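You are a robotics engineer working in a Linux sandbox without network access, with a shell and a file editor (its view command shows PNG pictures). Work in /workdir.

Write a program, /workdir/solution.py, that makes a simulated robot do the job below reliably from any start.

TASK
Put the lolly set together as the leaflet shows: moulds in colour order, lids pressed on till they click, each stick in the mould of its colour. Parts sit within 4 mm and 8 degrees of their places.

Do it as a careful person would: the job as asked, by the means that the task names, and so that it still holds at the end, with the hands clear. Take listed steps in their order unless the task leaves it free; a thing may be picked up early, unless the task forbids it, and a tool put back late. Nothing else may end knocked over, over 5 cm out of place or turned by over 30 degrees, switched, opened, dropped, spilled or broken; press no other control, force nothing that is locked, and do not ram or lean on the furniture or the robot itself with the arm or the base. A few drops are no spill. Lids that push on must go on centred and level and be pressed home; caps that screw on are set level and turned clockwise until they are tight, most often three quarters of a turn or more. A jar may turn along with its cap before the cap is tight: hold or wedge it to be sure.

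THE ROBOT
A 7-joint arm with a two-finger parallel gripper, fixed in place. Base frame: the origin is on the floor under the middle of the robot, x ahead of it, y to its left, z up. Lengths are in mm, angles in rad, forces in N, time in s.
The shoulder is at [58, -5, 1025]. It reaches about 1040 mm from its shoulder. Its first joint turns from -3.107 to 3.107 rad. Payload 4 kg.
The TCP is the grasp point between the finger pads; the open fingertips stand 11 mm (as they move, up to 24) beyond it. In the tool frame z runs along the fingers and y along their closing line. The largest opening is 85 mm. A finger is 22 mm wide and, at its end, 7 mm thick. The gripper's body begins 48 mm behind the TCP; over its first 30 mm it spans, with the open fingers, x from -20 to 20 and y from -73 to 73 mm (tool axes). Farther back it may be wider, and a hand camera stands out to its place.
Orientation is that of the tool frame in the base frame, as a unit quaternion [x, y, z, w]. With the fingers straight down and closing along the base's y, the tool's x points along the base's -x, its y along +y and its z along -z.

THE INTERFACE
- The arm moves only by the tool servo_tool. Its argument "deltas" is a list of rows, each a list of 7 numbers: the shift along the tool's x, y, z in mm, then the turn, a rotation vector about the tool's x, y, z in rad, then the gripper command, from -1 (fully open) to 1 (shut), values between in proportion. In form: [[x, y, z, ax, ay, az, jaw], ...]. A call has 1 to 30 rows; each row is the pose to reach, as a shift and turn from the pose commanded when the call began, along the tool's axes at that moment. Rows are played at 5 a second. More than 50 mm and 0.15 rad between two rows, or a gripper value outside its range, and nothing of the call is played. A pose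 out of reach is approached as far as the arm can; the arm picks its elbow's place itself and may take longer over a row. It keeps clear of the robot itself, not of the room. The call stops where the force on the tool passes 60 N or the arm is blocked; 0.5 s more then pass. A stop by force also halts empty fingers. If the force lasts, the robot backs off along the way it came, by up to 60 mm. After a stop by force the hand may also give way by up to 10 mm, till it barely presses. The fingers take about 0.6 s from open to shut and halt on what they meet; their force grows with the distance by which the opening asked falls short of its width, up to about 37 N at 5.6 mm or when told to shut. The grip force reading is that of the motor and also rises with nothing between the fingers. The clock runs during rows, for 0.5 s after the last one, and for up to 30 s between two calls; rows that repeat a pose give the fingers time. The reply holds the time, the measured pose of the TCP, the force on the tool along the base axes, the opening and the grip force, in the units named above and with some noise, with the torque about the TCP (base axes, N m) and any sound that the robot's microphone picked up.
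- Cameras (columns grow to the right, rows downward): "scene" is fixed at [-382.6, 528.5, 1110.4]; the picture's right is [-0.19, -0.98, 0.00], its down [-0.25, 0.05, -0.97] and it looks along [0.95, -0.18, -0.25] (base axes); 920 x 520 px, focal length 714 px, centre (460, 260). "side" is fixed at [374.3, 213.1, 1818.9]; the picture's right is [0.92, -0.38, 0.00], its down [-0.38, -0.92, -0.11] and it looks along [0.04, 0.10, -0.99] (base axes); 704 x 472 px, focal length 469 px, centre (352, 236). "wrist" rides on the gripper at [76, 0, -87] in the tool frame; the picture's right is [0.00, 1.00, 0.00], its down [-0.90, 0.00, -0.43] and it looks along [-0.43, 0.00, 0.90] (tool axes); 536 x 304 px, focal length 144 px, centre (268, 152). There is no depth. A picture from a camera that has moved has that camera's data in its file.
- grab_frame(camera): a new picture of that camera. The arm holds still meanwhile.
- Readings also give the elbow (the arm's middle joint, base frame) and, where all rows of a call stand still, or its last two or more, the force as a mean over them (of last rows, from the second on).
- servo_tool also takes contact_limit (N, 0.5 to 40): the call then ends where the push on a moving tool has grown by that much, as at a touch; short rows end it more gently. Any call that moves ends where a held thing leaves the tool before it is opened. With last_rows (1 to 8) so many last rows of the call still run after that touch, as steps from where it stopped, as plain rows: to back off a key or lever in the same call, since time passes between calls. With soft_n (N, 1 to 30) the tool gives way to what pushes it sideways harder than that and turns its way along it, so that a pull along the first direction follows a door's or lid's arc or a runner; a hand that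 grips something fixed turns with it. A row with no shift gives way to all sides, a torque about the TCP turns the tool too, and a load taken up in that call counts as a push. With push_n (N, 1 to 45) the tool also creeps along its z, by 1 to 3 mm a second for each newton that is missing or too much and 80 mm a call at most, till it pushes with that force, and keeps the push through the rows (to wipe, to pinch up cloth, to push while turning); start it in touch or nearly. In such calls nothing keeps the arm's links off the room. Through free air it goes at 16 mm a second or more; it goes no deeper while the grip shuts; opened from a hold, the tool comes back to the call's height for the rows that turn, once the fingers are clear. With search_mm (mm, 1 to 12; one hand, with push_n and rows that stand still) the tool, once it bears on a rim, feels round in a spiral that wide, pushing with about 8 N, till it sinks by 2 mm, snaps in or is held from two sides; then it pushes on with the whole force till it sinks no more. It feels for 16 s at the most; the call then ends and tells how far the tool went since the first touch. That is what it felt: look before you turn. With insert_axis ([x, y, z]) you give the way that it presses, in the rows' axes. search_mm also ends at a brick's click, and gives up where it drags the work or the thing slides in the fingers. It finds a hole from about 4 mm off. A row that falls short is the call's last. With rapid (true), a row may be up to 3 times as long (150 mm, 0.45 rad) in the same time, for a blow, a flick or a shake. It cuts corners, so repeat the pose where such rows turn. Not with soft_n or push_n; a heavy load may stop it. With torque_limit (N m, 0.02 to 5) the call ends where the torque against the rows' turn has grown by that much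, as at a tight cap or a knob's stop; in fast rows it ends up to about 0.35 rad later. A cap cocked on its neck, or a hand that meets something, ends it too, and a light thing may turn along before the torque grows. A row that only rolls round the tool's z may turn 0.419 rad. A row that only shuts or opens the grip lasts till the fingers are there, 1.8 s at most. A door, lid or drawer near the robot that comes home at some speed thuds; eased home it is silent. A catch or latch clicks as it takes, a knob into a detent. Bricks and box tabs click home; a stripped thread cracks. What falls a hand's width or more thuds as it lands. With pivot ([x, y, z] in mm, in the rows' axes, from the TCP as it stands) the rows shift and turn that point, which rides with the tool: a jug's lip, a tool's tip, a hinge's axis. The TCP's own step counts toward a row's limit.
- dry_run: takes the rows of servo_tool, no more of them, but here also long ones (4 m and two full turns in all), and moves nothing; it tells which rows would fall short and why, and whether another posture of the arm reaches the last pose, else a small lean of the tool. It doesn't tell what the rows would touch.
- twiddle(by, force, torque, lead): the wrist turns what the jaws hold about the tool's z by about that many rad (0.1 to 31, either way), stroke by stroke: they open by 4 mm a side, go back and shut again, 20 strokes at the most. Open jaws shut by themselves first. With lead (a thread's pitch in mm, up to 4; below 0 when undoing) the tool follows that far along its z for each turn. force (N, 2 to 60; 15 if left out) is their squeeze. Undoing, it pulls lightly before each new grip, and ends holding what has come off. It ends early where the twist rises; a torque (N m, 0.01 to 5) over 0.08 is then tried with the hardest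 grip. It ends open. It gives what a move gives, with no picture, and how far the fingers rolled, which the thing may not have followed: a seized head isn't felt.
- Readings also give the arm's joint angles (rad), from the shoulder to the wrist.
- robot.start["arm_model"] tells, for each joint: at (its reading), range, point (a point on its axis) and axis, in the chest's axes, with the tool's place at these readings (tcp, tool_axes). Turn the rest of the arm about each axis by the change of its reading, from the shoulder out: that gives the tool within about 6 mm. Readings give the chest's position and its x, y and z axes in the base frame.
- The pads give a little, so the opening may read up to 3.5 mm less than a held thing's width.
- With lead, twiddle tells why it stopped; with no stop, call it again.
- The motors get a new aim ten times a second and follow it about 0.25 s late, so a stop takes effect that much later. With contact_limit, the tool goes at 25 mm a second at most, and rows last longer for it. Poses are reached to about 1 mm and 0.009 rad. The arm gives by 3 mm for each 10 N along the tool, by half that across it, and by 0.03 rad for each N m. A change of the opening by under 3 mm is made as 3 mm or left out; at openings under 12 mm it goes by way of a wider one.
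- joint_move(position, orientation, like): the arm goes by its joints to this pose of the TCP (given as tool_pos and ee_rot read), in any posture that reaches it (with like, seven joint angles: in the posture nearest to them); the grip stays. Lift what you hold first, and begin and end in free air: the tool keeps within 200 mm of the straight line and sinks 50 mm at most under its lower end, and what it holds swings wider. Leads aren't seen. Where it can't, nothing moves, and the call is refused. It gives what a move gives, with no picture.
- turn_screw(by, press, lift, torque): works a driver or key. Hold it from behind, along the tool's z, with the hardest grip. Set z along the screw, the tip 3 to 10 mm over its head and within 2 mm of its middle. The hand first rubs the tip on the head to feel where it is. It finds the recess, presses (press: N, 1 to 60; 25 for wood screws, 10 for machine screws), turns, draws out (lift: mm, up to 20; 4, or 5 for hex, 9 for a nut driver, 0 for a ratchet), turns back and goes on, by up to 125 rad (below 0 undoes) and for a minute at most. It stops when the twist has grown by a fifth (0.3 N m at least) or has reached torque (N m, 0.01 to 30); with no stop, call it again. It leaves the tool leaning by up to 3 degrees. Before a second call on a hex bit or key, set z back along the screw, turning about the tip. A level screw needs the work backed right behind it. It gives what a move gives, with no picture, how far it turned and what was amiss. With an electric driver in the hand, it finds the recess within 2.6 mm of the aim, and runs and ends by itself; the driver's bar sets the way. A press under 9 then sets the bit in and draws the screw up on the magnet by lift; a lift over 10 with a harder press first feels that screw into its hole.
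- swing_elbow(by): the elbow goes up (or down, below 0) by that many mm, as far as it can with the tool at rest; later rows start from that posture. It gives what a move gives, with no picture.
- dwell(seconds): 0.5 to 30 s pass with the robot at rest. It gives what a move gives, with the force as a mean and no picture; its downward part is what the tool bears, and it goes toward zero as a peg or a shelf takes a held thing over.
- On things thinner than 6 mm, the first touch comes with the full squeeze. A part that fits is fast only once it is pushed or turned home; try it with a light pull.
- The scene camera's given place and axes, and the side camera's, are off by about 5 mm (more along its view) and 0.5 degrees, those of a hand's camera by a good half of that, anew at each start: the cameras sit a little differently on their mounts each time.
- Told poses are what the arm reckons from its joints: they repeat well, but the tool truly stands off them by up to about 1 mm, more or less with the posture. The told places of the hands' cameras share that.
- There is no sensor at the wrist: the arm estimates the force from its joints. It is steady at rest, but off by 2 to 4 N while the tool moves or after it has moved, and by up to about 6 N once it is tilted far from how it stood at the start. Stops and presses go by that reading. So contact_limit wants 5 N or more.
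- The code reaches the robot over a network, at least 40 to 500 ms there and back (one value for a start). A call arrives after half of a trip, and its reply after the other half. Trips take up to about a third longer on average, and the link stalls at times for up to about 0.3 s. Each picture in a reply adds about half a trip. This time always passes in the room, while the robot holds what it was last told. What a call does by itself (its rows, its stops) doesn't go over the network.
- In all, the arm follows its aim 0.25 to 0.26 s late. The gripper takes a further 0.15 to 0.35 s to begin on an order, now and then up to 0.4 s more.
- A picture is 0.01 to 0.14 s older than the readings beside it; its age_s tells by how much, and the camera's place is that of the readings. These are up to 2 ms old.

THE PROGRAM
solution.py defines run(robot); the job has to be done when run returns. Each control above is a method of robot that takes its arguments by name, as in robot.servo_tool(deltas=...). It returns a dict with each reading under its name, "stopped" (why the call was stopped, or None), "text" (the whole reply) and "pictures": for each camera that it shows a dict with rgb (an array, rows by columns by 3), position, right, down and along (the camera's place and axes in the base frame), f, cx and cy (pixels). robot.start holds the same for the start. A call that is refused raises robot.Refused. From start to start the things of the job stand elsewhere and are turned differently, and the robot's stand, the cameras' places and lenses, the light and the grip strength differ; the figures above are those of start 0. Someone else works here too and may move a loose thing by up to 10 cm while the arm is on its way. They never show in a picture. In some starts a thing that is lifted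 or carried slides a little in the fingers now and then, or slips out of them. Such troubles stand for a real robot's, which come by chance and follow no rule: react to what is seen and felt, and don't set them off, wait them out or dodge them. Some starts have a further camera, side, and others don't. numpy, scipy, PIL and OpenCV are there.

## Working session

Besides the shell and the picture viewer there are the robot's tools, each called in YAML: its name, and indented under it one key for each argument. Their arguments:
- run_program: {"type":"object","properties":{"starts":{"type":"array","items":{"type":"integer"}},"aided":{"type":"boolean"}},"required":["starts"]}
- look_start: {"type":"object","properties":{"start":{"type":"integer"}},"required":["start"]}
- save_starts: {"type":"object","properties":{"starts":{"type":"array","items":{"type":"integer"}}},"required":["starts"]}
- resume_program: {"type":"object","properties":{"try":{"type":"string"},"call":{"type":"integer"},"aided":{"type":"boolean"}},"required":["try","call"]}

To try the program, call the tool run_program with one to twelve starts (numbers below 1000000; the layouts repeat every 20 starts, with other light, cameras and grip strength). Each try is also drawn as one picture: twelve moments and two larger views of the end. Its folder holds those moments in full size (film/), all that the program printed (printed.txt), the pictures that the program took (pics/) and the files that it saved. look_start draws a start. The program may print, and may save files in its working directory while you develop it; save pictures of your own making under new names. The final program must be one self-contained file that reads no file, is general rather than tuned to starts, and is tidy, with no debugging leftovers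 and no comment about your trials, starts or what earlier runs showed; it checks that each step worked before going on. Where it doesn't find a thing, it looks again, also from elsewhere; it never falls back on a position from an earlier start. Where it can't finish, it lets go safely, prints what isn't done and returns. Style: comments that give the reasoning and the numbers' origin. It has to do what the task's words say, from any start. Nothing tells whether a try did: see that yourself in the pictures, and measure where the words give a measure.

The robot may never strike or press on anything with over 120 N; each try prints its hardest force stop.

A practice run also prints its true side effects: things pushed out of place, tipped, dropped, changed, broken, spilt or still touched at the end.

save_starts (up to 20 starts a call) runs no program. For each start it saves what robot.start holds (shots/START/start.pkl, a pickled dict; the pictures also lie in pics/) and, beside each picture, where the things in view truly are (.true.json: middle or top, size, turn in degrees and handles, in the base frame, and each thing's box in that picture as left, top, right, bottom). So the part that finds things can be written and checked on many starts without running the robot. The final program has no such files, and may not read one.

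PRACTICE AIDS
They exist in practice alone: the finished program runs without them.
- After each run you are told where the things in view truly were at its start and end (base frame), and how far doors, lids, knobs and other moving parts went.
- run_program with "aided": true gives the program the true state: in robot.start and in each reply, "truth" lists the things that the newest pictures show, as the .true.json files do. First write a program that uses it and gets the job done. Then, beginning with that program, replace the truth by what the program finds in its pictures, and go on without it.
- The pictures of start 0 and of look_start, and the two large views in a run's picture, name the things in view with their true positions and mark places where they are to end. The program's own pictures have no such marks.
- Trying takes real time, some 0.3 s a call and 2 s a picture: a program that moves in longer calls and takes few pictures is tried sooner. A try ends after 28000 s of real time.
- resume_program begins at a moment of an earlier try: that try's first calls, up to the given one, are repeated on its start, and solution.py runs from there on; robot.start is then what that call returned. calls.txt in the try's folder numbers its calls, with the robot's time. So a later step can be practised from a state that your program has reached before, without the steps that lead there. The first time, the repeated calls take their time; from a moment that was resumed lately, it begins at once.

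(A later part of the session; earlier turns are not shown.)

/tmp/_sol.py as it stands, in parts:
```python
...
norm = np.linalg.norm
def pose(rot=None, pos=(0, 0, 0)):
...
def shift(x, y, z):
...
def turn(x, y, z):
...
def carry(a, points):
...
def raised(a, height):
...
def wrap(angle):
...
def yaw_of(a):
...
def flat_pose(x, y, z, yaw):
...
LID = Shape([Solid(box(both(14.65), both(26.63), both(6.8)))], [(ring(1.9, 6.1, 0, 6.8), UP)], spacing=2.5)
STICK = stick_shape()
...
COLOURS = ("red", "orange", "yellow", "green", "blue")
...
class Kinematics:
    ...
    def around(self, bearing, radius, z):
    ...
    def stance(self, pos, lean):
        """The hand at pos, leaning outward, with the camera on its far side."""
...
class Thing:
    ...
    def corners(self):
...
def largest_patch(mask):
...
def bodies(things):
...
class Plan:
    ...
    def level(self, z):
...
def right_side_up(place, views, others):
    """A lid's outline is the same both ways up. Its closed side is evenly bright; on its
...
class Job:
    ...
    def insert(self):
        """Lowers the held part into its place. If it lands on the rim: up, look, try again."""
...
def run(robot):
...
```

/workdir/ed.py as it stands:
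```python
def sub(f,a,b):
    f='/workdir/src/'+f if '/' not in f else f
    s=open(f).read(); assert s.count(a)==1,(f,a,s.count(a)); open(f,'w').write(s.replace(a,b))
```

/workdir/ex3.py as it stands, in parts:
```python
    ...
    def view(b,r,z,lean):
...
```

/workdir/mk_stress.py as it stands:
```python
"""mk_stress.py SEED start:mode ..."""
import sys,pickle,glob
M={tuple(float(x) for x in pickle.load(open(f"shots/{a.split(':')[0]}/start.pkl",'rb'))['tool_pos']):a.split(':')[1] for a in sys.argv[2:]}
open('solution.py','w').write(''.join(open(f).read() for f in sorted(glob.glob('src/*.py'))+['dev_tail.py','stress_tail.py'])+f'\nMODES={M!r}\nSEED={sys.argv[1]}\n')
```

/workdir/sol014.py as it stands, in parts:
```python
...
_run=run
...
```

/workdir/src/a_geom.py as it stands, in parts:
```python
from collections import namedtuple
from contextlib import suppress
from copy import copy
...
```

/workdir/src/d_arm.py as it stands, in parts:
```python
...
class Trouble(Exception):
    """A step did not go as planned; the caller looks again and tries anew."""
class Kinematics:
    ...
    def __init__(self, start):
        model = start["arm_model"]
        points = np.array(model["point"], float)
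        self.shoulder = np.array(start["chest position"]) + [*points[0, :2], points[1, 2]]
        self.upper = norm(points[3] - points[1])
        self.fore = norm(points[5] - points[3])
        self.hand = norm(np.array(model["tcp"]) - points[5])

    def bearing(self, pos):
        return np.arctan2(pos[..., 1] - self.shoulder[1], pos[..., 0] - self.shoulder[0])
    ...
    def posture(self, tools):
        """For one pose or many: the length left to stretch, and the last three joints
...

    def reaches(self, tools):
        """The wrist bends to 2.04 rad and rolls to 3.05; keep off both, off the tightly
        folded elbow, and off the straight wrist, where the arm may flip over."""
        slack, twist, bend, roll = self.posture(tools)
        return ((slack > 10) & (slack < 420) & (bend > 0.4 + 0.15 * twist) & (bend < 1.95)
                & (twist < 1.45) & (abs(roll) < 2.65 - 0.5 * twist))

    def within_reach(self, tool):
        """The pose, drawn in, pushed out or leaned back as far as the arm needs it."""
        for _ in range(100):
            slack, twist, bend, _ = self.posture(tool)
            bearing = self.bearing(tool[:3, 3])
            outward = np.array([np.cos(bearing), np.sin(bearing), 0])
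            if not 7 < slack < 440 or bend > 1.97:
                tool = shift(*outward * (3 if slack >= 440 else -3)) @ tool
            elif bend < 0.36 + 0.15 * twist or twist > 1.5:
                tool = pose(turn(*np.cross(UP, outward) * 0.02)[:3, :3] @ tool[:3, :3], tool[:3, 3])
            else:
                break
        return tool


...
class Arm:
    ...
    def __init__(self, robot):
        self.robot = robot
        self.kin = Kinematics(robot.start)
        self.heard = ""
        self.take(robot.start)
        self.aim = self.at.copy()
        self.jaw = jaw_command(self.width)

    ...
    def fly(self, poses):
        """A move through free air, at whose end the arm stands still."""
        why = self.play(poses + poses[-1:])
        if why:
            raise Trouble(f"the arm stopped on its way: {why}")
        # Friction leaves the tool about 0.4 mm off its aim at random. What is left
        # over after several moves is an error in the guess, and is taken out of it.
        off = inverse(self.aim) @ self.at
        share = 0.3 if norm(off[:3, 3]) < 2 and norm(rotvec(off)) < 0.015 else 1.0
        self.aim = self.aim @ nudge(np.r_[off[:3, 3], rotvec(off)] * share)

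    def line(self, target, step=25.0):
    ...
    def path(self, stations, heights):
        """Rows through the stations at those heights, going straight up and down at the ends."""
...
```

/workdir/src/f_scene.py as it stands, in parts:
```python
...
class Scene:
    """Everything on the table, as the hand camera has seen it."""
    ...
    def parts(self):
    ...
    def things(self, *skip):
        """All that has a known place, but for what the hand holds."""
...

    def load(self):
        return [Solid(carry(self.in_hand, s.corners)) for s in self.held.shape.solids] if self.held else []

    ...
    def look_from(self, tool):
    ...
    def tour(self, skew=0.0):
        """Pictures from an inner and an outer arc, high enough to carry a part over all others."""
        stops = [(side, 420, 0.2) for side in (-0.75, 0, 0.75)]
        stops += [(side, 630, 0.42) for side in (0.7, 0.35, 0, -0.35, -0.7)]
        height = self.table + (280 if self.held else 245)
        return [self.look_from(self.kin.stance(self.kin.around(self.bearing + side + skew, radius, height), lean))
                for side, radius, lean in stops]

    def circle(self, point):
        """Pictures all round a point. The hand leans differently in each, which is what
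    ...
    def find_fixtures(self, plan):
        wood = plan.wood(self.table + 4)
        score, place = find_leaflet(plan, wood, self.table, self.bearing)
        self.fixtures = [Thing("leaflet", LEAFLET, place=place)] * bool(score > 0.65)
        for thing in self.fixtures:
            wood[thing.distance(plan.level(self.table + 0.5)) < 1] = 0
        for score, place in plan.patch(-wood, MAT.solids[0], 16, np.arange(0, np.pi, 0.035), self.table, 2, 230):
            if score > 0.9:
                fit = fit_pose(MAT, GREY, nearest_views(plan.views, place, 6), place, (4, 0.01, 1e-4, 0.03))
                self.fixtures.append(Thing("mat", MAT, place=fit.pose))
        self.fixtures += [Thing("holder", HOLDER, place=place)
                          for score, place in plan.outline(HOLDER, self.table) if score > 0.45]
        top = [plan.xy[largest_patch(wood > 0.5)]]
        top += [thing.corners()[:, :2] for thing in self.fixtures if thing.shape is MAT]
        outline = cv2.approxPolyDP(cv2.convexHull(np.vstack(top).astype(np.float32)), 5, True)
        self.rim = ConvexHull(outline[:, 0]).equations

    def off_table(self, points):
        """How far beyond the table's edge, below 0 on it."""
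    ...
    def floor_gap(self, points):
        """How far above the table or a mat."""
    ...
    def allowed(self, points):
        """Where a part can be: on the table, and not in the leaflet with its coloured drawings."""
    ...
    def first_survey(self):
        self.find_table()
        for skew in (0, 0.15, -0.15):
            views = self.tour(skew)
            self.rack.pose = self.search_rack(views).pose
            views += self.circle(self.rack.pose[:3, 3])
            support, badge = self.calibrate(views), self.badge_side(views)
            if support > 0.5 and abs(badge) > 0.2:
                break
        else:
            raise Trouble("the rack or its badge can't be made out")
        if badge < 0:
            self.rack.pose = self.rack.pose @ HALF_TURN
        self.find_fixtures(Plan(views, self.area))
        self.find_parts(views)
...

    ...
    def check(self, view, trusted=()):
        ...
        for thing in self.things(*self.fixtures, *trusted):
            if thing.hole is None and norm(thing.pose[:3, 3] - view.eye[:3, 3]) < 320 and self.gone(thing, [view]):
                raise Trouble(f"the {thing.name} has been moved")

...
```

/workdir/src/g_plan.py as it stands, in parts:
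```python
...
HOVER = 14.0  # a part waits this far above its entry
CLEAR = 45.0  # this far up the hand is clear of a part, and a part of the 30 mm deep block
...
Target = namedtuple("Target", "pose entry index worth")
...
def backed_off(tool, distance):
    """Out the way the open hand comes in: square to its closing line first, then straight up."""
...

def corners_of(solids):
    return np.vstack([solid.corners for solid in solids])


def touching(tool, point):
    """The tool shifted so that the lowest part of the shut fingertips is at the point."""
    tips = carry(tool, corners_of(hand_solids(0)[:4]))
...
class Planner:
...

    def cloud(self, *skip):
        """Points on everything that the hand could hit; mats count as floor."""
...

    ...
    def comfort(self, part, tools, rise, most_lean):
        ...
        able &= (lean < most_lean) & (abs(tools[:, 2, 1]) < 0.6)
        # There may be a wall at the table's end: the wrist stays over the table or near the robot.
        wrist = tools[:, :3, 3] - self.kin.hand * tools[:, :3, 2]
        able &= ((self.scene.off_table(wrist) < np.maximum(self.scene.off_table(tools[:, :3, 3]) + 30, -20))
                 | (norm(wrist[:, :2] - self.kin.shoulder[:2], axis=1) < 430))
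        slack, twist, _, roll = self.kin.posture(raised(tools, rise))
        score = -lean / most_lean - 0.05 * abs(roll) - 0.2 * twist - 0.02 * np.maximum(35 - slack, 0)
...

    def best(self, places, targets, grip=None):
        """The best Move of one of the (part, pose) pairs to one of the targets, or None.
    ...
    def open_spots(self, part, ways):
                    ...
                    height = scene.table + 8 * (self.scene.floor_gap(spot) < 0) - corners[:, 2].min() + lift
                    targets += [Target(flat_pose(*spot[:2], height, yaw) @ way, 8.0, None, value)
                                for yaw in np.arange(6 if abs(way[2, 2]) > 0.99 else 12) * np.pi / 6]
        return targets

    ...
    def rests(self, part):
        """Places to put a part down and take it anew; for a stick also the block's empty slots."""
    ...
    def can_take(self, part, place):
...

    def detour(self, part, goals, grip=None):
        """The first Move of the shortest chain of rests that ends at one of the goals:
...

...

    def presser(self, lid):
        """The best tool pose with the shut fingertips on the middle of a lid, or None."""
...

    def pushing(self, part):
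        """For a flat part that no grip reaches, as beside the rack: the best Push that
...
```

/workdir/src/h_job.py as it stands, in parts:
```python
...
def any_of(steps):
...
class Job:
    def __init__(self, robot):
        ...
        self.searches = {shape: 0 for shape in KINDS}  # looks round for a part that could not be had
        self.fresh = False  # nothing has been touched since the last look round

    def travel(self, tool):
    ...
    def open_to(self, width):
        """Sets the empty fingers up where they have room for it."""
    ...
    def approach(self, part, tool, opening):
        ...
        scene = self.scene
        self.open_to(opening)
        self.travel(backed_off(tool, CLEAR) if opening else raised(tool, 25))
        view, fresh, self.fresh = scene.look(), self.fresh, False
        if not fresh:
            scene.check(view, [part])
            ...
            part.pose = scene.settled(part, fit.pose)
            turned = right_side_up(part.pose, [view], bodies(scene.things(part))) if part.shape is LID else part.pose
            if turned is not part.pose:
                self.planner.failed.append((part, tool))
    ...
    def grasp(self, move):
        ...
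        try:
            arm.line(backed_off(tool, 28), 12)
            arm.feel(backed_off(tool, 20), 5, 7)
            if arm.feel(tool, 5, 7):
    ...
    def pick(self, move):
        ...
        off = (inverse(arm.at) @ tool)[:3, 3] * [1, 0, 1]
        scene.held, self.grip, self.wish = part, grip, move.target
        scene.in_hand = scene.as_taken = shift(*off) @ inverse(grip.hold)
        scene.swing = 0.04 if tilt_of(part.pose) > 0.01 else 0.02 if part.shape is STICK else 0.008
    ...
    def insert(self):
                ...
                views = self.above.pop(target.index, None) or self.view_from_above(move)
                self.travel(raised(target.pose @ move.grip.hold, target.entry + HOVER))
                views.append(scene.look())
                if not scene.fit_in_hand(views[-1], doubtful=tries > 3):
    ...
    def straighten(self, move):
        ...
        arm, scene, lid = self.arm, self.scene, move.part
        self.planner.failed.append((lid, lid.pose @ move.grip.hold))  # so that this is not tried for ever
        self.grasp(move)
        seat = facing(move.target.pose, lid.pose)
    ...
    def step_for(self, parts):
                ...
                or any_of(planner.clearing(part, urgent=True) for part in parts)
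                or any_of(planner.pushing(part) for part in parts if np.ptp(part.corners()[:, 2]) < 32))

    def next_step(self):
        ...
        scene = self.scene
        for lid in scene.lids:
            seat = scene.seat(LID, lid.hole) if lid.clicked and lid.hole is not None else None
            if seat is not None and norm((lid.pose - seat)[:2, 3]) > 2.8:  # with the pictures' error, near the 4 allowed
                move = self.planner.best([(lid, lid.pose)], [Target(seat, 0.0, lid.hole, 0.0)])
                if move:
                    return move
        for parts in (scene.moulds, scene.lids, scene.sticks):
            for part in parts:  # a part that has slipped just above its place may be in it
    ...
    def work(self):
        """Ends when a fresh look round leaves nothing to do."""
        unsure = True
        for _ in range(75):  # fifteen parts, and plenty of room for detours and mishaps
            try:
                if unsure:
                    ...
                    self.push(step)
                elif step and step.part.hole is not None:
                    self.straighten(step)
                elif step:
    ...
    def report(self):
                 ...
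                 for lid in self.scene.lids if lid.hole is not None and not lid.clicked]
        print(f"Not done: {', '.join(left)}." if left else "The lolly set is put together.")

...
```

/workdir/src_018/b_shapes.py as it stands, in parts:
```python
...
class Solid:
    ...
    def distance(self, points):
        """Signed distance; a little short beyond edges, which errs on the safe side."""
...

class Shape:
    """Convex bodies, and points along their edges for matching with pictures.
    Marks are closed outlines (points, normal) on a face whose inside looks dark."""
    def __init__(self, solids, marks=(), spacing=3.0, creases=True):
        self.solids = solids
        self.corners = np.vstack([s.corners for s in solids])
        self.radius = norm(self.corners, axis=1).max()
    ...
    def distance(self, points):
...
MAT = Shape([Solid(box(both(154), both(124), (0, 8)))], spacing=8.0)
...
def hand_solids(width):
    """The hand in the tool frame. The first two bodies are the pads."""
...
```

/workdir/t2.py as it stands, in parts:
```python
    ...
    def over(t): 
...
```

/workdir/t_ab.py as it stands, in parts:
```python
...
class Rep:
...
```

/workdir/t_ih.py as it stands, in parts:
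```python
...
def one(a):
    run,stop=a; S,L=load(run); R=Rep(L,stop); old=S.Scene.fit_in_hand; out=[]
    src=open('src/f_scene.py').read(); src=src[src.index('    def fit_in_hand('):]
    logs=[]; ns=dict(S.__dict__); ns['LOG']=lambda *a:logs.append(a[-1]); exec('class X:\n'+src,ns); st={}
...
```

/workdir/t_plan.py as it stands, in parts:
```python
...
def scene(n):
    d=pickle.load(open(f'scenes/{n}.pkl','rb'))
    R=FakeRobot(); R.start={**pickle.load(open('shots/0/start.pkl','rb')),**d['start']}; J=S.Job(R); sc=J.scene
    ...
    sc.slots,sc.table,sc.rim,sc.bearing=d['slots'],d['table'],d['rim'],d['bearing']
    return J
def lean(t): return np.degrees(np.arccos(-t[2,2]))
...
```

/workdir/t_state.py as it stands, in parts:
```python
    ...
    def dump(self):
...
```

```bash
cd /workdir && cp -r src src_027 && python - <<'E'
from ed import sub
sub('f_scene.py','''        top = [plan.xy[largest_patch(wood > 0.5)]]
        top += [thing.corners()[:, :2] for thing in self.fixtures if thing.shape is MAT]
        outline = cv2.approxPolyDP(cv2.convexHull(np.vstack(top).astype(np.float32)), 5, True)
        self.rim = ConvexHull(outline[:, 0]).equations
''','''        self.find_rim(plan, wood > 0.5)

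    def find_rim(self, plan, wood):
        """The table's outline: the wood that hangs together, also by way of the mats on it.
        Its right end stands against a wall, square to the long edge that faces the robot."""
        gap = self.floor_gap(plan.level(self.table + 7))
        top = largest_patch(wood | (gap < 6.9)) & (wood | (gap < 0))
        outline = cv2.approxPolyDP(cv2.convexHull(plan.xy[top].astype(np.float32)), 5, True)[:, 0]
        hull = ConvexHull(outline)
        self.rim = hull.equations
        lengths = norm(np.diff(outline[hull.simplices], axis=1)[:, 0], axis=1)
        front = self.rim[np.argmax(lengths * (self.rim @ [*self.kin.shoulder[:2], 1]))]
        right = np.array([-front[1], front[0], 0])
        self.kin.wall = np.r_[right, -(outline @ right[:2]).max()]
''')
sub('d_arm.py','''        self.hand = norm(np.array(model["tcp"]) - points[5])
''','''        self.hand = norm(np.array(model["tcp"]) - points[5])
        self.wall = np.array([0, 0, 0, -1.0])  # the plane of the wall beside the table, once it is known
''')
sub('d_arm.py','''    def reaches(self, tools):
        """The wrist bends to 2.04 rad and rolls to 3.05; keep off both, off the tightly
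        folded elbow, and off the straight wrist, where the arm may flip over."""
        slack, twist, bend, roll = self.posture(tools)
        return ((slack > 10) & (slack < 420) & (bend > 0.4 + 0.15 * twist) & (bend < 1.95)
                & (twist < 1.45) & (abs(roll) < 2.65 - 0.5 * twist))
''','''    def into_wall(self, tools):
        """How far the open hand would reach into the wall; below 0 if it is clear."""
        plane = self.wall @ tools
        return (plane[..., :3] @ corners_of(hand_solids(85)).T).max(-1) + plane[..., 3]

    def reaches(self, tools):
        """The wrist bends to 2.04 rad and rolls to 3.05; keep off both, off the tightly
        folded elbow, and off the straight wrist, where the arm may flip over."""
        slack, twist, bend, roll = self.posture(tools)
        return ((slack > 10) & (slack < 420) & (bend > 0.4 + 0.15 * twist) & (bend < 1.95)
                & (twist < 1.45) & (abs(roll) < 2.65 - 0.5 * twist) & (self.into_wall(tools) < -10))
''')
sub('d_arm.py','''        self.wall = np.array([0, 0, 0, -1.0])''','''        self.wall = np.array([0, 0, 0, -1e3])''')
sub('d_arm.py','''            if not 7 < slack < 440 or bend > 1.97:''','''            if self.into_wall(tool) > -5:
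                tool = shift(*-3 * self.wall[:3]) @ tool
            elif not 7 < slack < 440 or bend > 1.97:''')
sub('d_arm.py','''"""The pose, drawn in, pushed out or leaned back as far as the arm needs it."""''','''"""The pose, drawn in, pushed out or leaned back as far as the arm and the wall need it."""''')
sub('g_plan.py','''def corners_of(solids):
    return np.vstack([solid.corners for solid in solids])


''','')
sub('b_shapes.py','''class Shape:
''','''def corners_of(solids):
    return np.vstack([solid.corners for solid in solids])


class Shape:
''')
sub('b_shapes.py','self.corners = np.vstack([s.corners for s in solids])','self.corners = corners_of(solids)')
sub('g_plan.py','''        # There may be a wall at the table's end: the wrist stays over the table or near the robot.
        wrist = tools[:, :3, 3] - self.kin.hand * tools[:, :3, 2]
        able &= ((self.scene.off_table(wrist) < np.maximum(self.scene.off_table(tools[:, :3, 3]) + 30, -20))
                 | (norm(wrist[:, :2] - self.kin.shoulder[:2], axis=1) < 430))
''','')
E
cat > t_rim.py <<'E'
"""replays first surveys; new rim; saves scenes2/RUN.pkl"""
import sys,pickle,numpy as np,dev,os
from t_ab import load,Rep,Done
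N=dev.load()
def one(run):
    try:
        S,L=load(run); R=Rep(L,1e9); S.print=lambda *a:None; out=[run]
        ff=S.Scene.find_fixtures
        def f(self,plan):
            ff(self,plan); old=self.rim
            wood=plan.wood(self.table+4)
            for t in self.fixtures:
                if t.name=='leaflet': wood[t.distance(plan.level(self.table+.5))<1]=0
            N.MAT=S.MAT; N.Scene.find_rim(self,plan,wood>.5); self.new=self.rim; self.rim=old
        S.Scene.find_fixtures=f
        def ns(self):
            sc=self.scene; w=sc.kin.wall; sh=sc.kin.shoulder
            mats=[t for t in sc.fixtures if t.name=='mat']; m=max(mats,key=lambda t:w[:3]@t.pose[:3,3])
            out.append('L%d wall %.0f dir-bearing %.0f dir-mat %.1f mat %.0f rack %.0f parts %.0f off %.0f'%(int(run.split('start')[1])%20,w[:3]@sh+w[3],np.degrees(N.wrap(np.arctan2(w[1],w[0])-sc.bearing)),np.degrees(N.wrap(2*(np.arctan2(w[1],w[0])-N.yaw_of(m.pose)))/2),w@m.pose[:,3],w@sc.rack.pose[:,3],max(w@p.pose[:,3] for p in sc.parts() if p.pose is not None),max((sc.new@[*p.pose[:2,3],1]).max() for p in sc.parts() if p.pose is not None)))
            os.makedirs('scenes2',exist_ok=True)
            pickle.dump(dict(start={k:v for k,v in R.start.items() if k not in('pictures','truth')},things=[(t.name,t.pose) for t in [sc.rack]+sc.parts()],fixtures=[(t.name,t.pose) for t in sc.fixtures],slots=sc.slots,table=sc.table,rim=sc.new,wall=w,bearing=sc.bearing),open(f'scenes2/{int(run.split("start")[1])%20}.pkl','wb'))
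            raise Done
        S.Job.next_step=ns
        try: S._run(R)
        except Done: pass
        return ' '.join(out)
    except Exception as e: return f'{run} {e!r}'
if __name__=='__main__':
    from multiprocessing import Pool
    for o in Pool(2).imap(one,sys.argv[1:]): print(o,flush=True)
E
timeout 570 python t_rim.py 027_start1029 027_start322 027_start120 027_start1231 027_start6545 027_start928 026_start1433 026_start8747 022_start2141 022_start4343 022_start5444 022_start7646 020_start30 020_start32 020_start35 020_start38 018_start36 018_start37 017_start14 017_start19 019_start29
```

```text
027_start1029 L9 wall -754 dir-bearing -73 dir-mat -89.5 mat -275 rack -537 parts -154 off -37
027_start322 L2 wall -598 dir-bearing -84 dir-mat -87.7 mat -277 rack -567 parts -176 off -47
027_start120 L0 wall -603 dir-bearing -85 dir-mat -89.9 mat -275 rack -638 parts -155 off -61
027_start1231 L11 wall -604 dir-bearing -83 dir-mat -84.0 mat -288 rack -594 parts -165 off -36
027_start6545 L5 wall -553 dir-bearing -86 dir-mat -87.8 mat -277 rack -585 parts -166 off -41
027_start928 L8 wall -696 dir-bearing -78 dir-mat 89.6 mat -272 rack -573 parts -179 off -57
026_start1433 L13 wall -548 dir-bearing -88 dir-mat 89.9 mat -272 rack -641 parts -134 off -46
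026_start8747 L7 wall -558 dir-bearing -88 dir-mat 87.2 mat -273 rack -576 parts -146 off -55
022_start2141 L1 wall -702 dir-bearing -78 dir-mat -89.9 mat -275 rack -556 parts -169 off -36
022_start4343 L3 wall -600 dir-bearing -81 dir-mat -83.9 mat -287 rack -558 parts -179 off -39
022_start5444 L4 wall -753 dir-bearing -72 dir-mat 87.2 mat -273 rack -567 parts -181 off -26
022_start7646 L6 wall -647 dir-bearing -81 dir-mat 89.5 mat -274 rack -574 parts -165 off -29
020_start30 L10 wall -603 dir-bearing -81 dir-mat 89.9 mat -276 rack -529 parts -178 off -52
020_start32 L12 wall -502 dir-bearing -91 dir-mat -88.1 mat -273 rack -601 parts -160 off -44
020_start35 L15 wall -597 dir-bearing -86 dir-mat -83.9 mat -286 rack -569 parts -171 off -36
020_start38 L18 wall -707 dir-bearing -73 dir-mat 89.7 mat -282 rack -571 parts -160 off -33
018_start36
018_start37
017_start14
017_start19
diverged 34
diverged 38
diverged 39
diverged 34
019_start29 L9 wall -756 dir-bearing -71 dir-mat -89.4 mat -275 rack -537 parts -155 off -37
```

```bash
cd /workdir && python - <<'E'
from ed import sub
sub('f_scene.py','''        right = np.array([-front[1], front[0], 0])
        self.kin.wall = np.r_[right, -(outline @ right[:2]).max()]
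''','''        ends = lengths * (self.rim[:, :2] @ (-front[1], front[0]) > 0.98)
        if ends.max() > 100:
            self.kin.wall = np.insert(self.rim[np.argmax(ends)], 2, 0)
''')
sub('f_scene.py','''Its right end stands against a wall, square to the long edge that faces the robot."""''','''Its right end, about square to the long edge that faces the robot, stands against a wall."""''')
E
timeout 570 python t_rim.py 027_start1029 027_start322 027_start120 027_start1231 027_start6545 027_start928 026_start1433 026_start8747 022_start2141 022_start4343 022_start5444 022_start7646 020_start30 020_start32 020_start35 020_start38
```

```text
027_start1029 L9 wall -753 dir-bearing -73 dir-mat -89.6 mat -275 rack -537 parts -154 off -37
027_start322 L2 wall -598 dir-bearing -84 dir-mat -87.7 mat -277 rack -567 parts -176 off -47
027_start120 L0 wall -593 dir-bearing -86 dir-mat 89.4 mat -273 rack -637 parts -152 off -61
027_start1231 L11 wall -600 dir-bearing -84 dir-mat -84.3 mat -287 rack -593 parts -163 off -36
027_start6545 L5 wall -548 dir-bearing -87 dir-mat -88.1 mat -276 rack -583 parts -164 off -41
027_start928 L8 wall -697 dir-bearing -78 dir-mat 89.7 mat -272 rack -573 parts -178 off -57
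026_start1433 L13 wall -548 dir-bearing -88 dir-mat -90.0 mat -272 rack -640 parts -133 off -46
026_start8747 L7 wall -552 dir-bearing -88 dir-mat 86.8 mat -271 rack -574 parts -143 off -55
022_start2141 L1 wall -702 dir-bearing -78 dir-mat -89.9 mat -275 rack -556 parts -169 off -36
022_start4343 L3 wall -597 dir-bearing -81 dir-mat -84.2 mat -286 rack -557 parts -178 off -39
022_start5444 L4 wall -744 dir-bearing -73 dir-mat 86.3 mat -271 rack -566 parts -180 off -26
022_start7646 L6 wall -647 dir-bearing -81 dir-mat 89.6 mat -274 rack -574 parts -165 off -29
020_start30 L10 wall -595 dir-bearing -82 dir-mat 89.3 mat -273 rack -526 parts -174 off -52
020_start32 L12 wall -492 dir-bearing -92 dir-mat -88.8 mat -269 rack -597 parts -157 off -44
020_start35 L15 wall -599 dir-bearing -85 dir-mat -83.6 mat -285 rack -568 parts -170 off -36
020_start38 L18 wall -706 dir-bearing -73 dir-mat 89.6 mat -281 rack -571 parts -160 off -33
```

```bash
cd /workdir && grep -n "STRESS\|trouble\|insert\| rack\|reply" runs/027_start6545/log.txt | cut -c1-150 | sed -n 1,42p
```

```text
1:16   reply stopped in row 3: the arm was blocked (arm near the robot's body); the commanded pose is now the measured one []
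2:16 trouble the arm stopped on its way: stopped in row 3: the arm was blocked (arm near the robot's body); the commanded pose is now the measured one
38:51 STRESS red mould [313.3 722.1 792.7]
41:54 trouble the red mould is not where it was
43:67   reply stopped in row 2: the arm was blocked (arm near the robot's body); the commanded pose is now the measured one []
44:67 trouble the arm stopped on its way: stopped in row 2: the arm was blocked (arm near the robot's body); the commanded pose is now the measured on
46:89 survey rack  8 sup 0.70 seen 670 x [ 0.36  0.03  0.03  0.   -0.   -0.   -0.    0.    0.    0.  ]
73:101 rack  1 sup 0.85 seen 119 x [-0.12 -0.13 -0.4   0.   -0.   -0.   -0.   -0.    0.    0.  ]
74:103 insert red mould (0, 0) 0.5 [ 0.  -1.6  0.6] 9.0
86:117 rack  1 sup 0.90 seen 126 x [-0.18  0.03 -0.27  0.    0.   -0.   -0.    0.    0.    0.  ]
87:119 insert orange mould (0, 0) 0.3 [-0.3 -0.4  1.8] 9.0
89:122 STRESS rack [454.8 332.  773.1]
151:135 rack  1 sup 0.01 seen 91 x [ 0.26  0.05  0.42  0.    0.   -0.    0.   -0.   -0.    0.  ]
152:135 trouble the rack has been moved
203:156 survey rack  8 sup 0.04 seen 482 x [-0.7   0.28  0.65  0.01 -0.   -0.    0.    0.   -0.   -0.  ]
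275:159 rack  1 sup 0.53 seen 92 x [-1.43  0.72 -0.33 -0.    0.   -0.   -0.    0.    0.    0.  ]
276:161 insert yellow mould (0, 0) -0.3 [ 1.9 -3.4  1. ] 17.0
278:164 trouble the yellow mould does not sit as it should
279:185 survey rack  8 sup 0.47 seen 626 x [-0.01  0.13  0.39  0.   -0.   -0.   -0.    0.   -0.    0.  ]
330:208 insert yellow mould (0, 0) 0.7 [ 0.4 -1.5 -0.1] 14.0
341:224 rack  1 sup 0.72 seen 51 x [-0.06  0.37 -0.16  0.   -0.    0.   -0.    0.   -0.   -0.  ]
342:226 insert yellow mould (0, 0) 0.0 [ 2.4 -1.5  3. ] 40.0
344:229 STRESS green mould [113.8 574.6 793.1]
348:233 trouble the green mould is not where it was
349:254 survey rack  8 sup 0.55 seen 568 x [ 0.53  0.2  -0.36  0.    0.   -0.   -0.    0.    0.   -0.  ]
379:266 rack  1 sup 0.85 seen 88 x [-0.03 -0.23 -0.3  -0.   -0.    0.   -0.   -0.   -0.    0.  ]
380:268 insert green mould (0, 0) 0.2 [ 0.5 -0.8  1.1] 0.0
389:282 rack  1 sup 0.49 seen 89 x [ 0.35 -0.46  0.65  0.   -0.    0.    0.    0.   -0.    0.  ]
390:284 insert blue mould (0, 0) -0.3 [ 0.8 -2.1  1.9] 0.0
392:287 STRESS lid [474.6 143.4 755.3]
393:292 gone rack 1 sup 0.27 seen 123 x [-2.02  0.1   0.3   0.    0.02  0.01]
405:292 trouble the lid is not where it was
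406:313 survey rack  8 sup 0.50 seen 535 x [-0.79  0.54  0.26 -0.   -0.   -0.   -0.    0.   -0.    0.  ]
469:334 rack  2 sup 0.58 seen 74 x [ 0.09 -0.08 -0.59  0.   -0.    0.   -0.   -0.   -0.   -0.  ]
471:336 insert lid (0, 0) 0.2 [ 0.3 -1.5  1.1] 3.0
473:339   reply stopped in row 8: the force on the tool changed by as much as was asked; the commanded pose now lies on the row's line, as far along a
476:343 STRESS lid [570.9 186.  755.2]
487:348 trouble the lid is not where it was
488:369 survey rack  8 sup 0.50 seen 509 x [ 0.2   0.02  0.24  0.   -0.   -0.   -0.    0.   -0.    0.  ]
553:392 rack  2 sup 0.58 seen 74 x [ 0.09  0.07 -0.58  0.    0.    0.   -0.   -0.    0.    0.  ]
555:394 insert lid (0, 0) -0.6 [ 0.7 -1.6  3. ] 2.0
557:397   reply stopped in row 8: the force on the tool changed by as much as was asked; the commanded pose now lies on the row's line, as far along a
```

```bash
cd /workdir && python - <<'E'
from ed import sub
sub('f_scene.py','''        """Pictures from an inner and an outer arc, high enough to carry a part over all others."""
        stops = [(side, 420, 0.2) for side in (-0.75, 0, 0.75)]
        stops += [(side, 630, 0.42) for side in (0.7, 0.35, 0, -0.35, -0.7)]
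        height = self.table + (280 if self.held else 245)
        return [self.look_from(self.kin.stance(self.kin.around(self.bearing + side + skew, radius, height), lean))
                for side, radius, lean in stops]
''','''        """Pictures from an inner and an outer arc, high enough to carry a part over all others.
        Far to the left the upper arm would come close to the mast, sooner on the inner arc."""
        stops = [(min(self.bearing + skew + side, 1.4), 420, 0.2) for side in (-0.75, 0, 0.75)]
        stops += [(min(self.bearing + skew + side, 1.6), 630, 0.42) for side in (0.7, 0.35, 0, -0.35, -0.7)]
        height = self.table + (280 if self.held else 245)
        return [self.look_from(self.kin.stance(self.kin.around(bearing, radius, height), lean))
                for bearing, radius, lean in stops]
''')
sub('f_scene.py','for skew in (0, 0.15, -0.15):','for skew in (0, 0.16, 0.08):  # not farther to the right, since the wall is not known yet')
sub('f_scene.py','''thing.hole is None and norm(thing.pose[:3, 3] - view.eye[:3, 3]) < 320 and''','''thing.hole is None and thing.distance(view.eye[:3, 3]) < 300 and''')
sub('g_plan.py','''                    targets += [Target(flat_pose(*spot[:2], height, yaw) @ way, 8.0, None, value)
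                                for yaw in np.arange(6 if abs(way[2, 2]) > 0.99 else 12) * np.pi / 6]
''','''                    yaws = self.kin.bearing(spot) + np.arange(6 if abs(way[2, 2]) > 0.99 else 12) * np.pi / 6
                    targets += [Target(flat_pose(*spot[:2], height, yaw) @ way, 8.0, None, value) for yaw in yaws]
''')
sub('g_plan.py','''    def detour(self, part, goals, grip=None):''','''    def short_of(self, part, rests):
        """Where the hand can't lean far enough, a lid may be let go 15 degrees short of its
        rest, and tips the last bit by itself: even on edge it stands up to 25 degrees."""
        targets = []
        for rest, angle in product(rests, (0.26, -0.26) if part.shape is LID else ()):
            low, tipped = (carry(place, LID.corners)[:, 2].min() for place in (rest.pose, rest.pose @ turn(0, angle, 0)))
            targets.append(rest._replace(pose=raised(rest.pose @ turn(0, angle, 0), low - tipped)))
        return targets

    def detour(self, part, goals, grip=None):''')
E
grep -n "def detour" -A20 src/g_plan.py
```

```text
271:    def detour(self, part, goals, grip=None):
272-        """The first Move of the shortest chain of rests that ends at one of the goals:
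273-        a part that lies the wrong way is turned and stood up step by step."""
274-        if not grip and not self.can_take(part, part.pose):
275-            return None
276-        rests = left = self.rests(part)
277-        while goals:
278-            onward = [self.best([(part, rest.pose)], goals) for rest in left]
279-            leading = [rest._replace(worth=move.score - 5) for rest, move in zip(left, onward) if move]
280-            left = [rest for rest, move in zip(left, onward) if not move]
281-            if not leading:
282-                break
283-            move = self.best([(part, part.pose)], leading, grip)
284-            if move:
285-                return move
286-            goals = sorted(leading, key=lambda rest: -rest.worth)[:30]
287-        return self.best([(part, None)], rests, grip) if grip else None
288-
289-    def clearing(self, part, urgent):
290-        """For a part that is hemmed in, as behind the row of sticks: a Move that takes its
291-        nearest neighbour away, if that makes for a clearly better grip. Unless it is
```

```bash
cd /workdir && python - <<'E'
from ed import sub
sub('g_plan.py','''            move = self.best([(part, part.pose)], leading, grip)
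            if move:
                return move
            goals = sorted(leading, key=lambda rest: -rest.worth)[:30]
''','''            leading.sort(key=lambda rest: -rest.worth)
            short = self.short_of(part, leading[:30])
            move = self.best([(part, part.pose)], leading + short, grip)
            if move:
                return move
            goals = leading[:30] + short
''')
sub('g_plan.py','''            low, tipped = (carry(place, LID.corners)[:, 2].min() for place in (rest.pose, rest.pose @ turn(0, angle, 0)))
            targets.append(rest._replace(pose=raised(rest.pose @ turn(0, angle, 0), low - tipped)))
''','''            tipped = rest.pose @ turn(0, angle, 0)
            lift = carry(rest.pose, LID.corners)[:, 2].min() - carry(tipped, LID.corners)[:, 2].min()
            targets.append(rest._replace(pose=raised(tipped, lift), worth=rest.worth - 1.5))
''')
sub('h_job.py','''                or any_of(planner.pushing(part) for part in parts if np.ptp(part.corners()[:, 2]) < 32))''','''                or any_of(planner.pushing(part) for part in parts
                          if np.ptp(part.corners()[:, 2]) < 32 and not planner.can_take(part, part.pose)))''')
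sub('h_job.py','''        self.open_to(opening)
        self.travel(backed_off(tool, CLEAR) if opening else raised(tool, 25))
        view,''','''        self.open_to(opening)
        with self.planner.trying(part, tool):
            self.travel(backed_off(tool, CLEAR) if opening else raised(tool, 25))
        view,''')
sub('h_job.py','''            turned = right_side_up(part.pose, [view], bodies(scene.things(part))) if part.shape is LID else part.pose
''','''            loose_lid = part.shape is LID and part.hole is None
            turned = right_side_up(part.pose, [view], bodies(scene.things(part))) if loose_lid else part.pose
''')
sub('h_job.py','''                self.travel(raised(target.pose @ move.grip.hold, target.entry + HOVER))
''','''                with self.planner.trying(part, target.pose @ move.grip.hold):
                    self.travel(raised(target.pose @ move.grip.hold, target.entry + HOVER))
''')
sub('g_plan.py','''    def cloud(self, *skip):''','''    @contextmanager
    def trying(self, part, tool):
        """Notes that pose of the tool as failed if there is Trouble."""
        try:
            yield
        except Trouble:
            self.failed.append((part, tool))
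            raise

    def cloud(self, *skip):''')
sub('a_geom.py','from contextlib import suppress','from contextlib import contextmanager, suppress')
sub('h_job.py','''        for lid in scene.lids:
            seat = scene.seat(LID, lid.hole) if lid.clicked and lid.hole is not None else None
            if seat is not None and norm((lid.pose - seat)[:2, 3]) > 2.8:  # with the pictures' error, near the 4 allowed
                move = self.planner.best([(lid, lid.pose)], [Target(seat, 0.0, lid.hole, 0.0)])
                if move:
                    return move
''','''        # With the pictures' error, 2.8 mm is near the 4 allowed.
        move = any_of(self.planner.righting(lid) for lid in scene.leaning(2.8) if self.rightings[lid.hole] < 3)
        if move:
            return move
''')
sub('h_job.py','''        self.planner.failed.append((lid, lid.pose @ move.grip.hold))  # so that this is not tried for ever
''','''        self.rightings[lid.hole] += 1
''')
sub('h_job.py','''        self.fresh = False  # nothing''','''        self.rightings = [0] * 5  # by hole: how often its mould has been stood upright again
        self.fresh = False  # nothing''')
sub('g_plan.py','''    def presser(self, lid):''','''    def righting(self, lid):
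        """The Move that stands a leaning mould upright by its lid or, where the stick in it
        is in the way of that, the Move that puts the stick aside."""
        def upright():
            return self.best([(lid, lid.pose)], [Target(self.scene.seat(LID, lid.hole), 0.0, lid.hole, 0.0)])

        move = upright()
        for stick in self.scene.things() if not move else ():
            if stick.shape is STICK and norm((stick.pose - lid.pose)[:3, 3]) < 8:
                self.aside = [stick]
                helps = upright()
                self.aside = []
                move = helps and self.best([(stick, stick.pose)], self.rests(stick))
        return move

    def presser(self, lid):''')
sub('h_job.py','''                elif step and step.part.hole is not None:
''','''                elif step and step.part.shape is LID and step.part.hole is not None:
''')
sub('h_job.py','''        scene.held, self.grip, self.wish = part, grip, move.target
''','''        scene.held, self.grip, self.wish, part.hole = part, grip, move.target, None
''')
sub('f_scene.py','''    def load(self):''','''    def leaning(self, most):
        """The clicked lids that are farther than that from their places, as their moulds lean."""
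        return [lid for lid in self.lids if lid.clicked and lid.hole is not None
                and norm((lid.pose - self.seat(LID, lid.hole))[:2, 3]) > most]

    def load(self):''')
sub('h_job.py','''        print(f"Not done''','''        left += [f"the {COLOURS[lid.hole]} mould leans" for lid in self.scene.leaning(3.5)]
        print(f"Not done''')
sub('d_arm.py','''        if why:
            raise Trouble(f"the arm stopped on its way: {why}")
''','''        if why:
            self.bumps += "force" in why or "outside" in why
            raise Trouble(f"the arm stopped on its way: {why}")
''')
sub('d_arm.py','''        self.heard = ""
        self.take''','''        self.heard = ""
        self.bumps = 0  # how often it has run into something where the way seemed free
        self.take''')
sub('h_job.py','''        """Ends when a fresh look round leaves nothing to do."""
        unsure = True
        for _ in range(75):  # fifteen parts, and plenty of room for detours and mishaps
''','''        """Ends when a fresh look round leaves nothing to do, or the arm keeps running into things."""
        unsure = True
        for _ in range(75):  # fifteen parts, and plenty of room for detours and mishaps
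            if self.arm.bumps > 4:
                return
''')
sub('h_job.py','''        try:
            arm.line(backed_off(tool, 28), 12)''','''        try:
            arm.line(backed_off(tool, 28), 12)''')
E
cat > t1.py <<'E'
import pickle,os,shutil,numpy as np
from t_plan import S
# older scenes get the wall from their rim
for n in range(20):
    if os.path.exists(f'scenes2/{n}.pkl'): continue
    d=pickle.load(open(f'scenes/{n}.pkl','rb')); rim=d['rim']; b=d['bearing']
    k=np.argmax(rim[:,:2]@[np.sin(b+.12),-np.cos(b+.12)]); d['wall']=np.insert(rim[k],2,0); print(n,d['wall']); pickle.dump(d,open(f'scenes2/{n}.pkl','wb'))
E
python t1.py; sed -i "s#scenes/{n}#scenes2/{n}#; s#^    return J#    sc.kin.wall=d['wall']\n    return J#" t_plan.py; timeout 550 python t_plan.py
```

```text
14 [   0.7    -0.71    0.   -739.82]
16 [   0.71   -0.7     0.   -742.86]
17 [   0.71   -0.71    0.   -693.18]
19 [   0.71   -0.71    0.   -689.22]
0:......... [S2x4>4 to 1 t0 s5.2 g8] Ly9>9(s3.9 g5 a212)..... left 0 worst 1s
1:........ Lx9>9(s3.7 g8 a204) Lx4>4(s3.3 g8 a148)..... left 0 worst 1s
2:......... Lx9>9(s3.7 g8 a204)..... left 0 worst 1s
3:............... left 0 worst 0s
4:......... [S1x32>32 to 0 t0 s4.6 g8] [S3x16>16 to 2 t0 s4.9 g8] [S4x9>9 to 1 t0 s4.4 g8] Ly24>24(s3.3 g7 a188)..... left 0 worst 1s
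5:......... Lx9>9(s3.6 g7 a232)..... left 0 worst 2s
6:.. [M2y9>2 to None t88 s5.8 g8] [M2y43>45 to None t0 s5.3 g8]............. left 0 worst 92s
7:.. [M2y30>58 to None t0 s2.6 g3]............. left 0 worst 11s
8:......... [S1x16>16 to 2 t0 s5.1 g8] [S3x9>9 to 0 t0 s5.4 g8] Ly24>24(s3.0 g5 a188)..... left 0 worst 1s
9:........ Lx4>4(s3.7 g8 a248) Lx4>4(s3.2 g6 a212)..... left 0 worst 1s
10:.. [M2y29>58 to None t0 s1.5 g3]....... [S1x4>4 to 0 t0 s5.6 g8] [S3x0>0 to 2 t0 s5.8 g8]...... left 0 worst 13s
11:............... left 0 worst 0s
12:......... [S1x0>0 to 0 t0 s5.8 g8]...... left 0 worst 0s
13:......... [S1x16>16 to 2 t0 s5.2 g8] [S3x9>9 to 0 t0 s5.5 g8] [Ly27>45 to None t0 s0.8 g3] Ly24>24(s3.8 g8 a188)..... left 0 worst 1s
14:........ Ly4>24(s4.2 g8 a224) [S4x4>4 to 2 t0 s5.7 g8] [S3x9>9 to 1 t0 s5.3 g8] [S0x0>0 to 3 t0 s4.3 g8]...... left 0 worst 1s
15:............... left 0 worst 0s
16:.. [M2y3>2 to None t88 s5.8 g8] [M2y43>45 to None t0 s5.2 g8]............. left 0 worst 99s
17:.. [M2y19>18 to None t88 s5.4 g8] [M2y43>45 to None t0 s5.2 g8]....... Ly35>24(s3.9 g8 a188)..... left 0 worst 100s
18:......... Lx11>9(s3.9 g8 a232)..... left 0 worst 0s
19:.. [M2y3>2 to None t88 s5.8 g8] [M2y36>52 to None t0 s5.1 g8]..... Ly9>9(s4.1 g5 a212). [S1x16>16 to 2 t0 s5.0 g8] [S3x9>9 to 0 t0 s5.2 g8] Ly24>24(s4.2 g8 a188)..... left 0 worst 78s
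```

```bash
cd /workdir && mv src src_new && cp -r src_027 src && timeout 550 python t_plan.py 6 7 10 13 16 17 19; rm -r src; mv src_new src
```

```text
6:.. [M2y9>2 to None t88 s5.8 g8] [M2y43>45 to None t0 s5.2 g8]............. left 0 worst 32s
7:.. [M2y30>58 to None t0 s2.6 g3]............. left 0 worst 5s
10:.. [M2y5>2 to None t88 s5.7 g8] [M2y36>52 to None t0 s5.1 g8]....... [S1x4>4 to 0 t0 s5.6 g8] [S3x0>0 to 2 t0 s5.8 g8]...... left 0 worst 38s
13:......... [S1x16>16 to 2 t0 s5.2 g8] [S3x9>9 to 0 t0 s5.5 g8] [Ly27>45 to None t0 s1.4 g3] [Lx16>16 to None t0 s4.5 g8]...... left 0 worst 1s
16:.. [M2y3>2 to None t88 s5.9 g8] [M2y43>45 to None t0 s5.2 g8]............. left 0 worst 37s
17:.. [M2y19>18 to None t88 s5.4 g8] [M2y43>45 to None t0 s5.2 g8]....... Ly35>24(s3.9 g8 a188)..... left 0 worst 35s
19:.. [M2y3>2 to None t88 s5.9 g8] [M2y43>45 to None t0 s5.2 g8]..... Ly9>9(s4.1 g5 a212). [S1x16>16 to 2 t0 s5.0 g8] [S3x9>9 to 0 t0 s5.2 g8] Ly24>24(s4.2 g8 a188)..... left 0 worst 34s
```

```bash
cd /workdir && python - <<'E'
from ed import sub
sub('d_arm.py','corners_of(hand_solids(85)).T','HAND_OUTLINE.T')
s=open('src/b_shapes.py').read()
s+='''

HAND_OUTLINE = corners_of(hand_solids(85))[ConvexHull(corners_of(hand_solids(85))).vertices]
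'''
open('src/b_shapes.py','w').write(s)
sub('g_plan.py','''        """The first Move of the shortest chain of rests that ends at one of the goals:
        a part that lies the wrong way is turned and stood up step by step."""''','''        """The first Move of a chain of rests that ends at one of the goals: a part that lies
        the wrong way is turned and stood up step by step. A short chain is preferred,
        unless its grips are strained (a score under 3)."""''')
sub('g_plan.py','''        rests = left = self.rests(part)
        while goals:
''','''        rests = left = self.rests(part)
        moves = []
        while goals and not any(move.score > 3 for move in moves) and len(moves) < 2:
''')
sub('g_plan.py','''            move = self.best([(part, part.pose)], leading + short, grip)
            if move:
                return move
            goals = leading[:30] + short
        return self.best([(part, None)], rests, grip) if grip else None
''','''            moves += filter(None, [self.best([(part, part.pose)], leading + short, grip)])
            goals = leading[:30] + short
        return max(moves, key=first, default=None) or (grip and self.best([(part, None)], rests, grip))
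''')
E
python -c "
import dev; S=dev.load(); print(len(S.HAND_OUTLINE))"; timeout 570 python t_plan.py 6 7 10 13 16 17 19
```

```text
52
6:.. [M2y9>2 to None t88 s5.8 g8] [M2y43>45 to None t0 s5.3 g8]............. left 0 worst 39s
7:.. [M2y4>2 to None t88 s5.8 g8] [M2y36>52 to None t0 s5.1 g8]............. left 0 worst 42s
10:.. [M2y5>2 to None t88 s5.7 g8] [M2y36>52 to None t0 s5.1 g8]....... [S1x4>4 to 0 t0 s5.6 g8] [S3x0>0 to 2 t0 s5.8 g8]...... left 0 worst 42s
13:......... [S1x16>16 to 2 t0 s5.2 g8] [S3x9>9 to 0 t0 s5.5 g8] [Ly27>45 to None t0 s0.8 g3] Ly24>24(s3.8 g8 a188)..... left 0 worst 2s
16:.. [M2y3>2 to None t88 s5.8 g8] [M2y43>45 to None t0 s5.2 g8]............. left 0 worst 41s
17:.. [M2y19>18 to None t88 s5.4 g8] [M2y43>45 to None t0 s5.2 g8]....... Ly35>24(s3.9 g8 a188)..... left 0 worst 42s
19:.. [M2y3>2 to None t88 s5.8 g8] [M2y36>52 to None t0 s5.1 g8]..... Ly9>9(s4.1 g5 a212). [S1x16>16 to 2 t0 s5.0 g8] [S3x9>9 to 0 t0 s5.2 g8] Ly24>24(s4.2 g8 a188)..... left 0 worst 40s
```

```bash
cd /workdir && (timeout 3000 python t_drop.py 0 160 > drop2.txt 2>&1 &) ; python mk_stress.py 1 322:flip 1029:knock 6545:drop 120:drop 928:drop 1231:drop && tail -3 solution.py; ls shots | tr '\n' ' '
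```

```text
MODES={(456.1, 60.8, 1035.5): 'flip', (257.8, 380.9, 1030.9): 'knock', (80.4, 367.1, 1090.7): 'drop', (110.5, 464.8, 1002.7): 'drop', (173.5, 426.4, 1012.9): 'drop', (434.9, 149.0, 1096.5): 'drop'}
SEED=1
0 1 10 100001 1029 11 11111 1130 12 120 1231 123402 13 1332 14 1433 15 1534 16 1635 17 1736 18 1837 19 1938 2 221 22212 234503 3 322 33313 345604 4 423 44414 456705 5 524 55515 567806 6 625 6545 66616 678907 7 726 77717 789008 8 827 8747 88818 890109 9 901210 928 99919 
```

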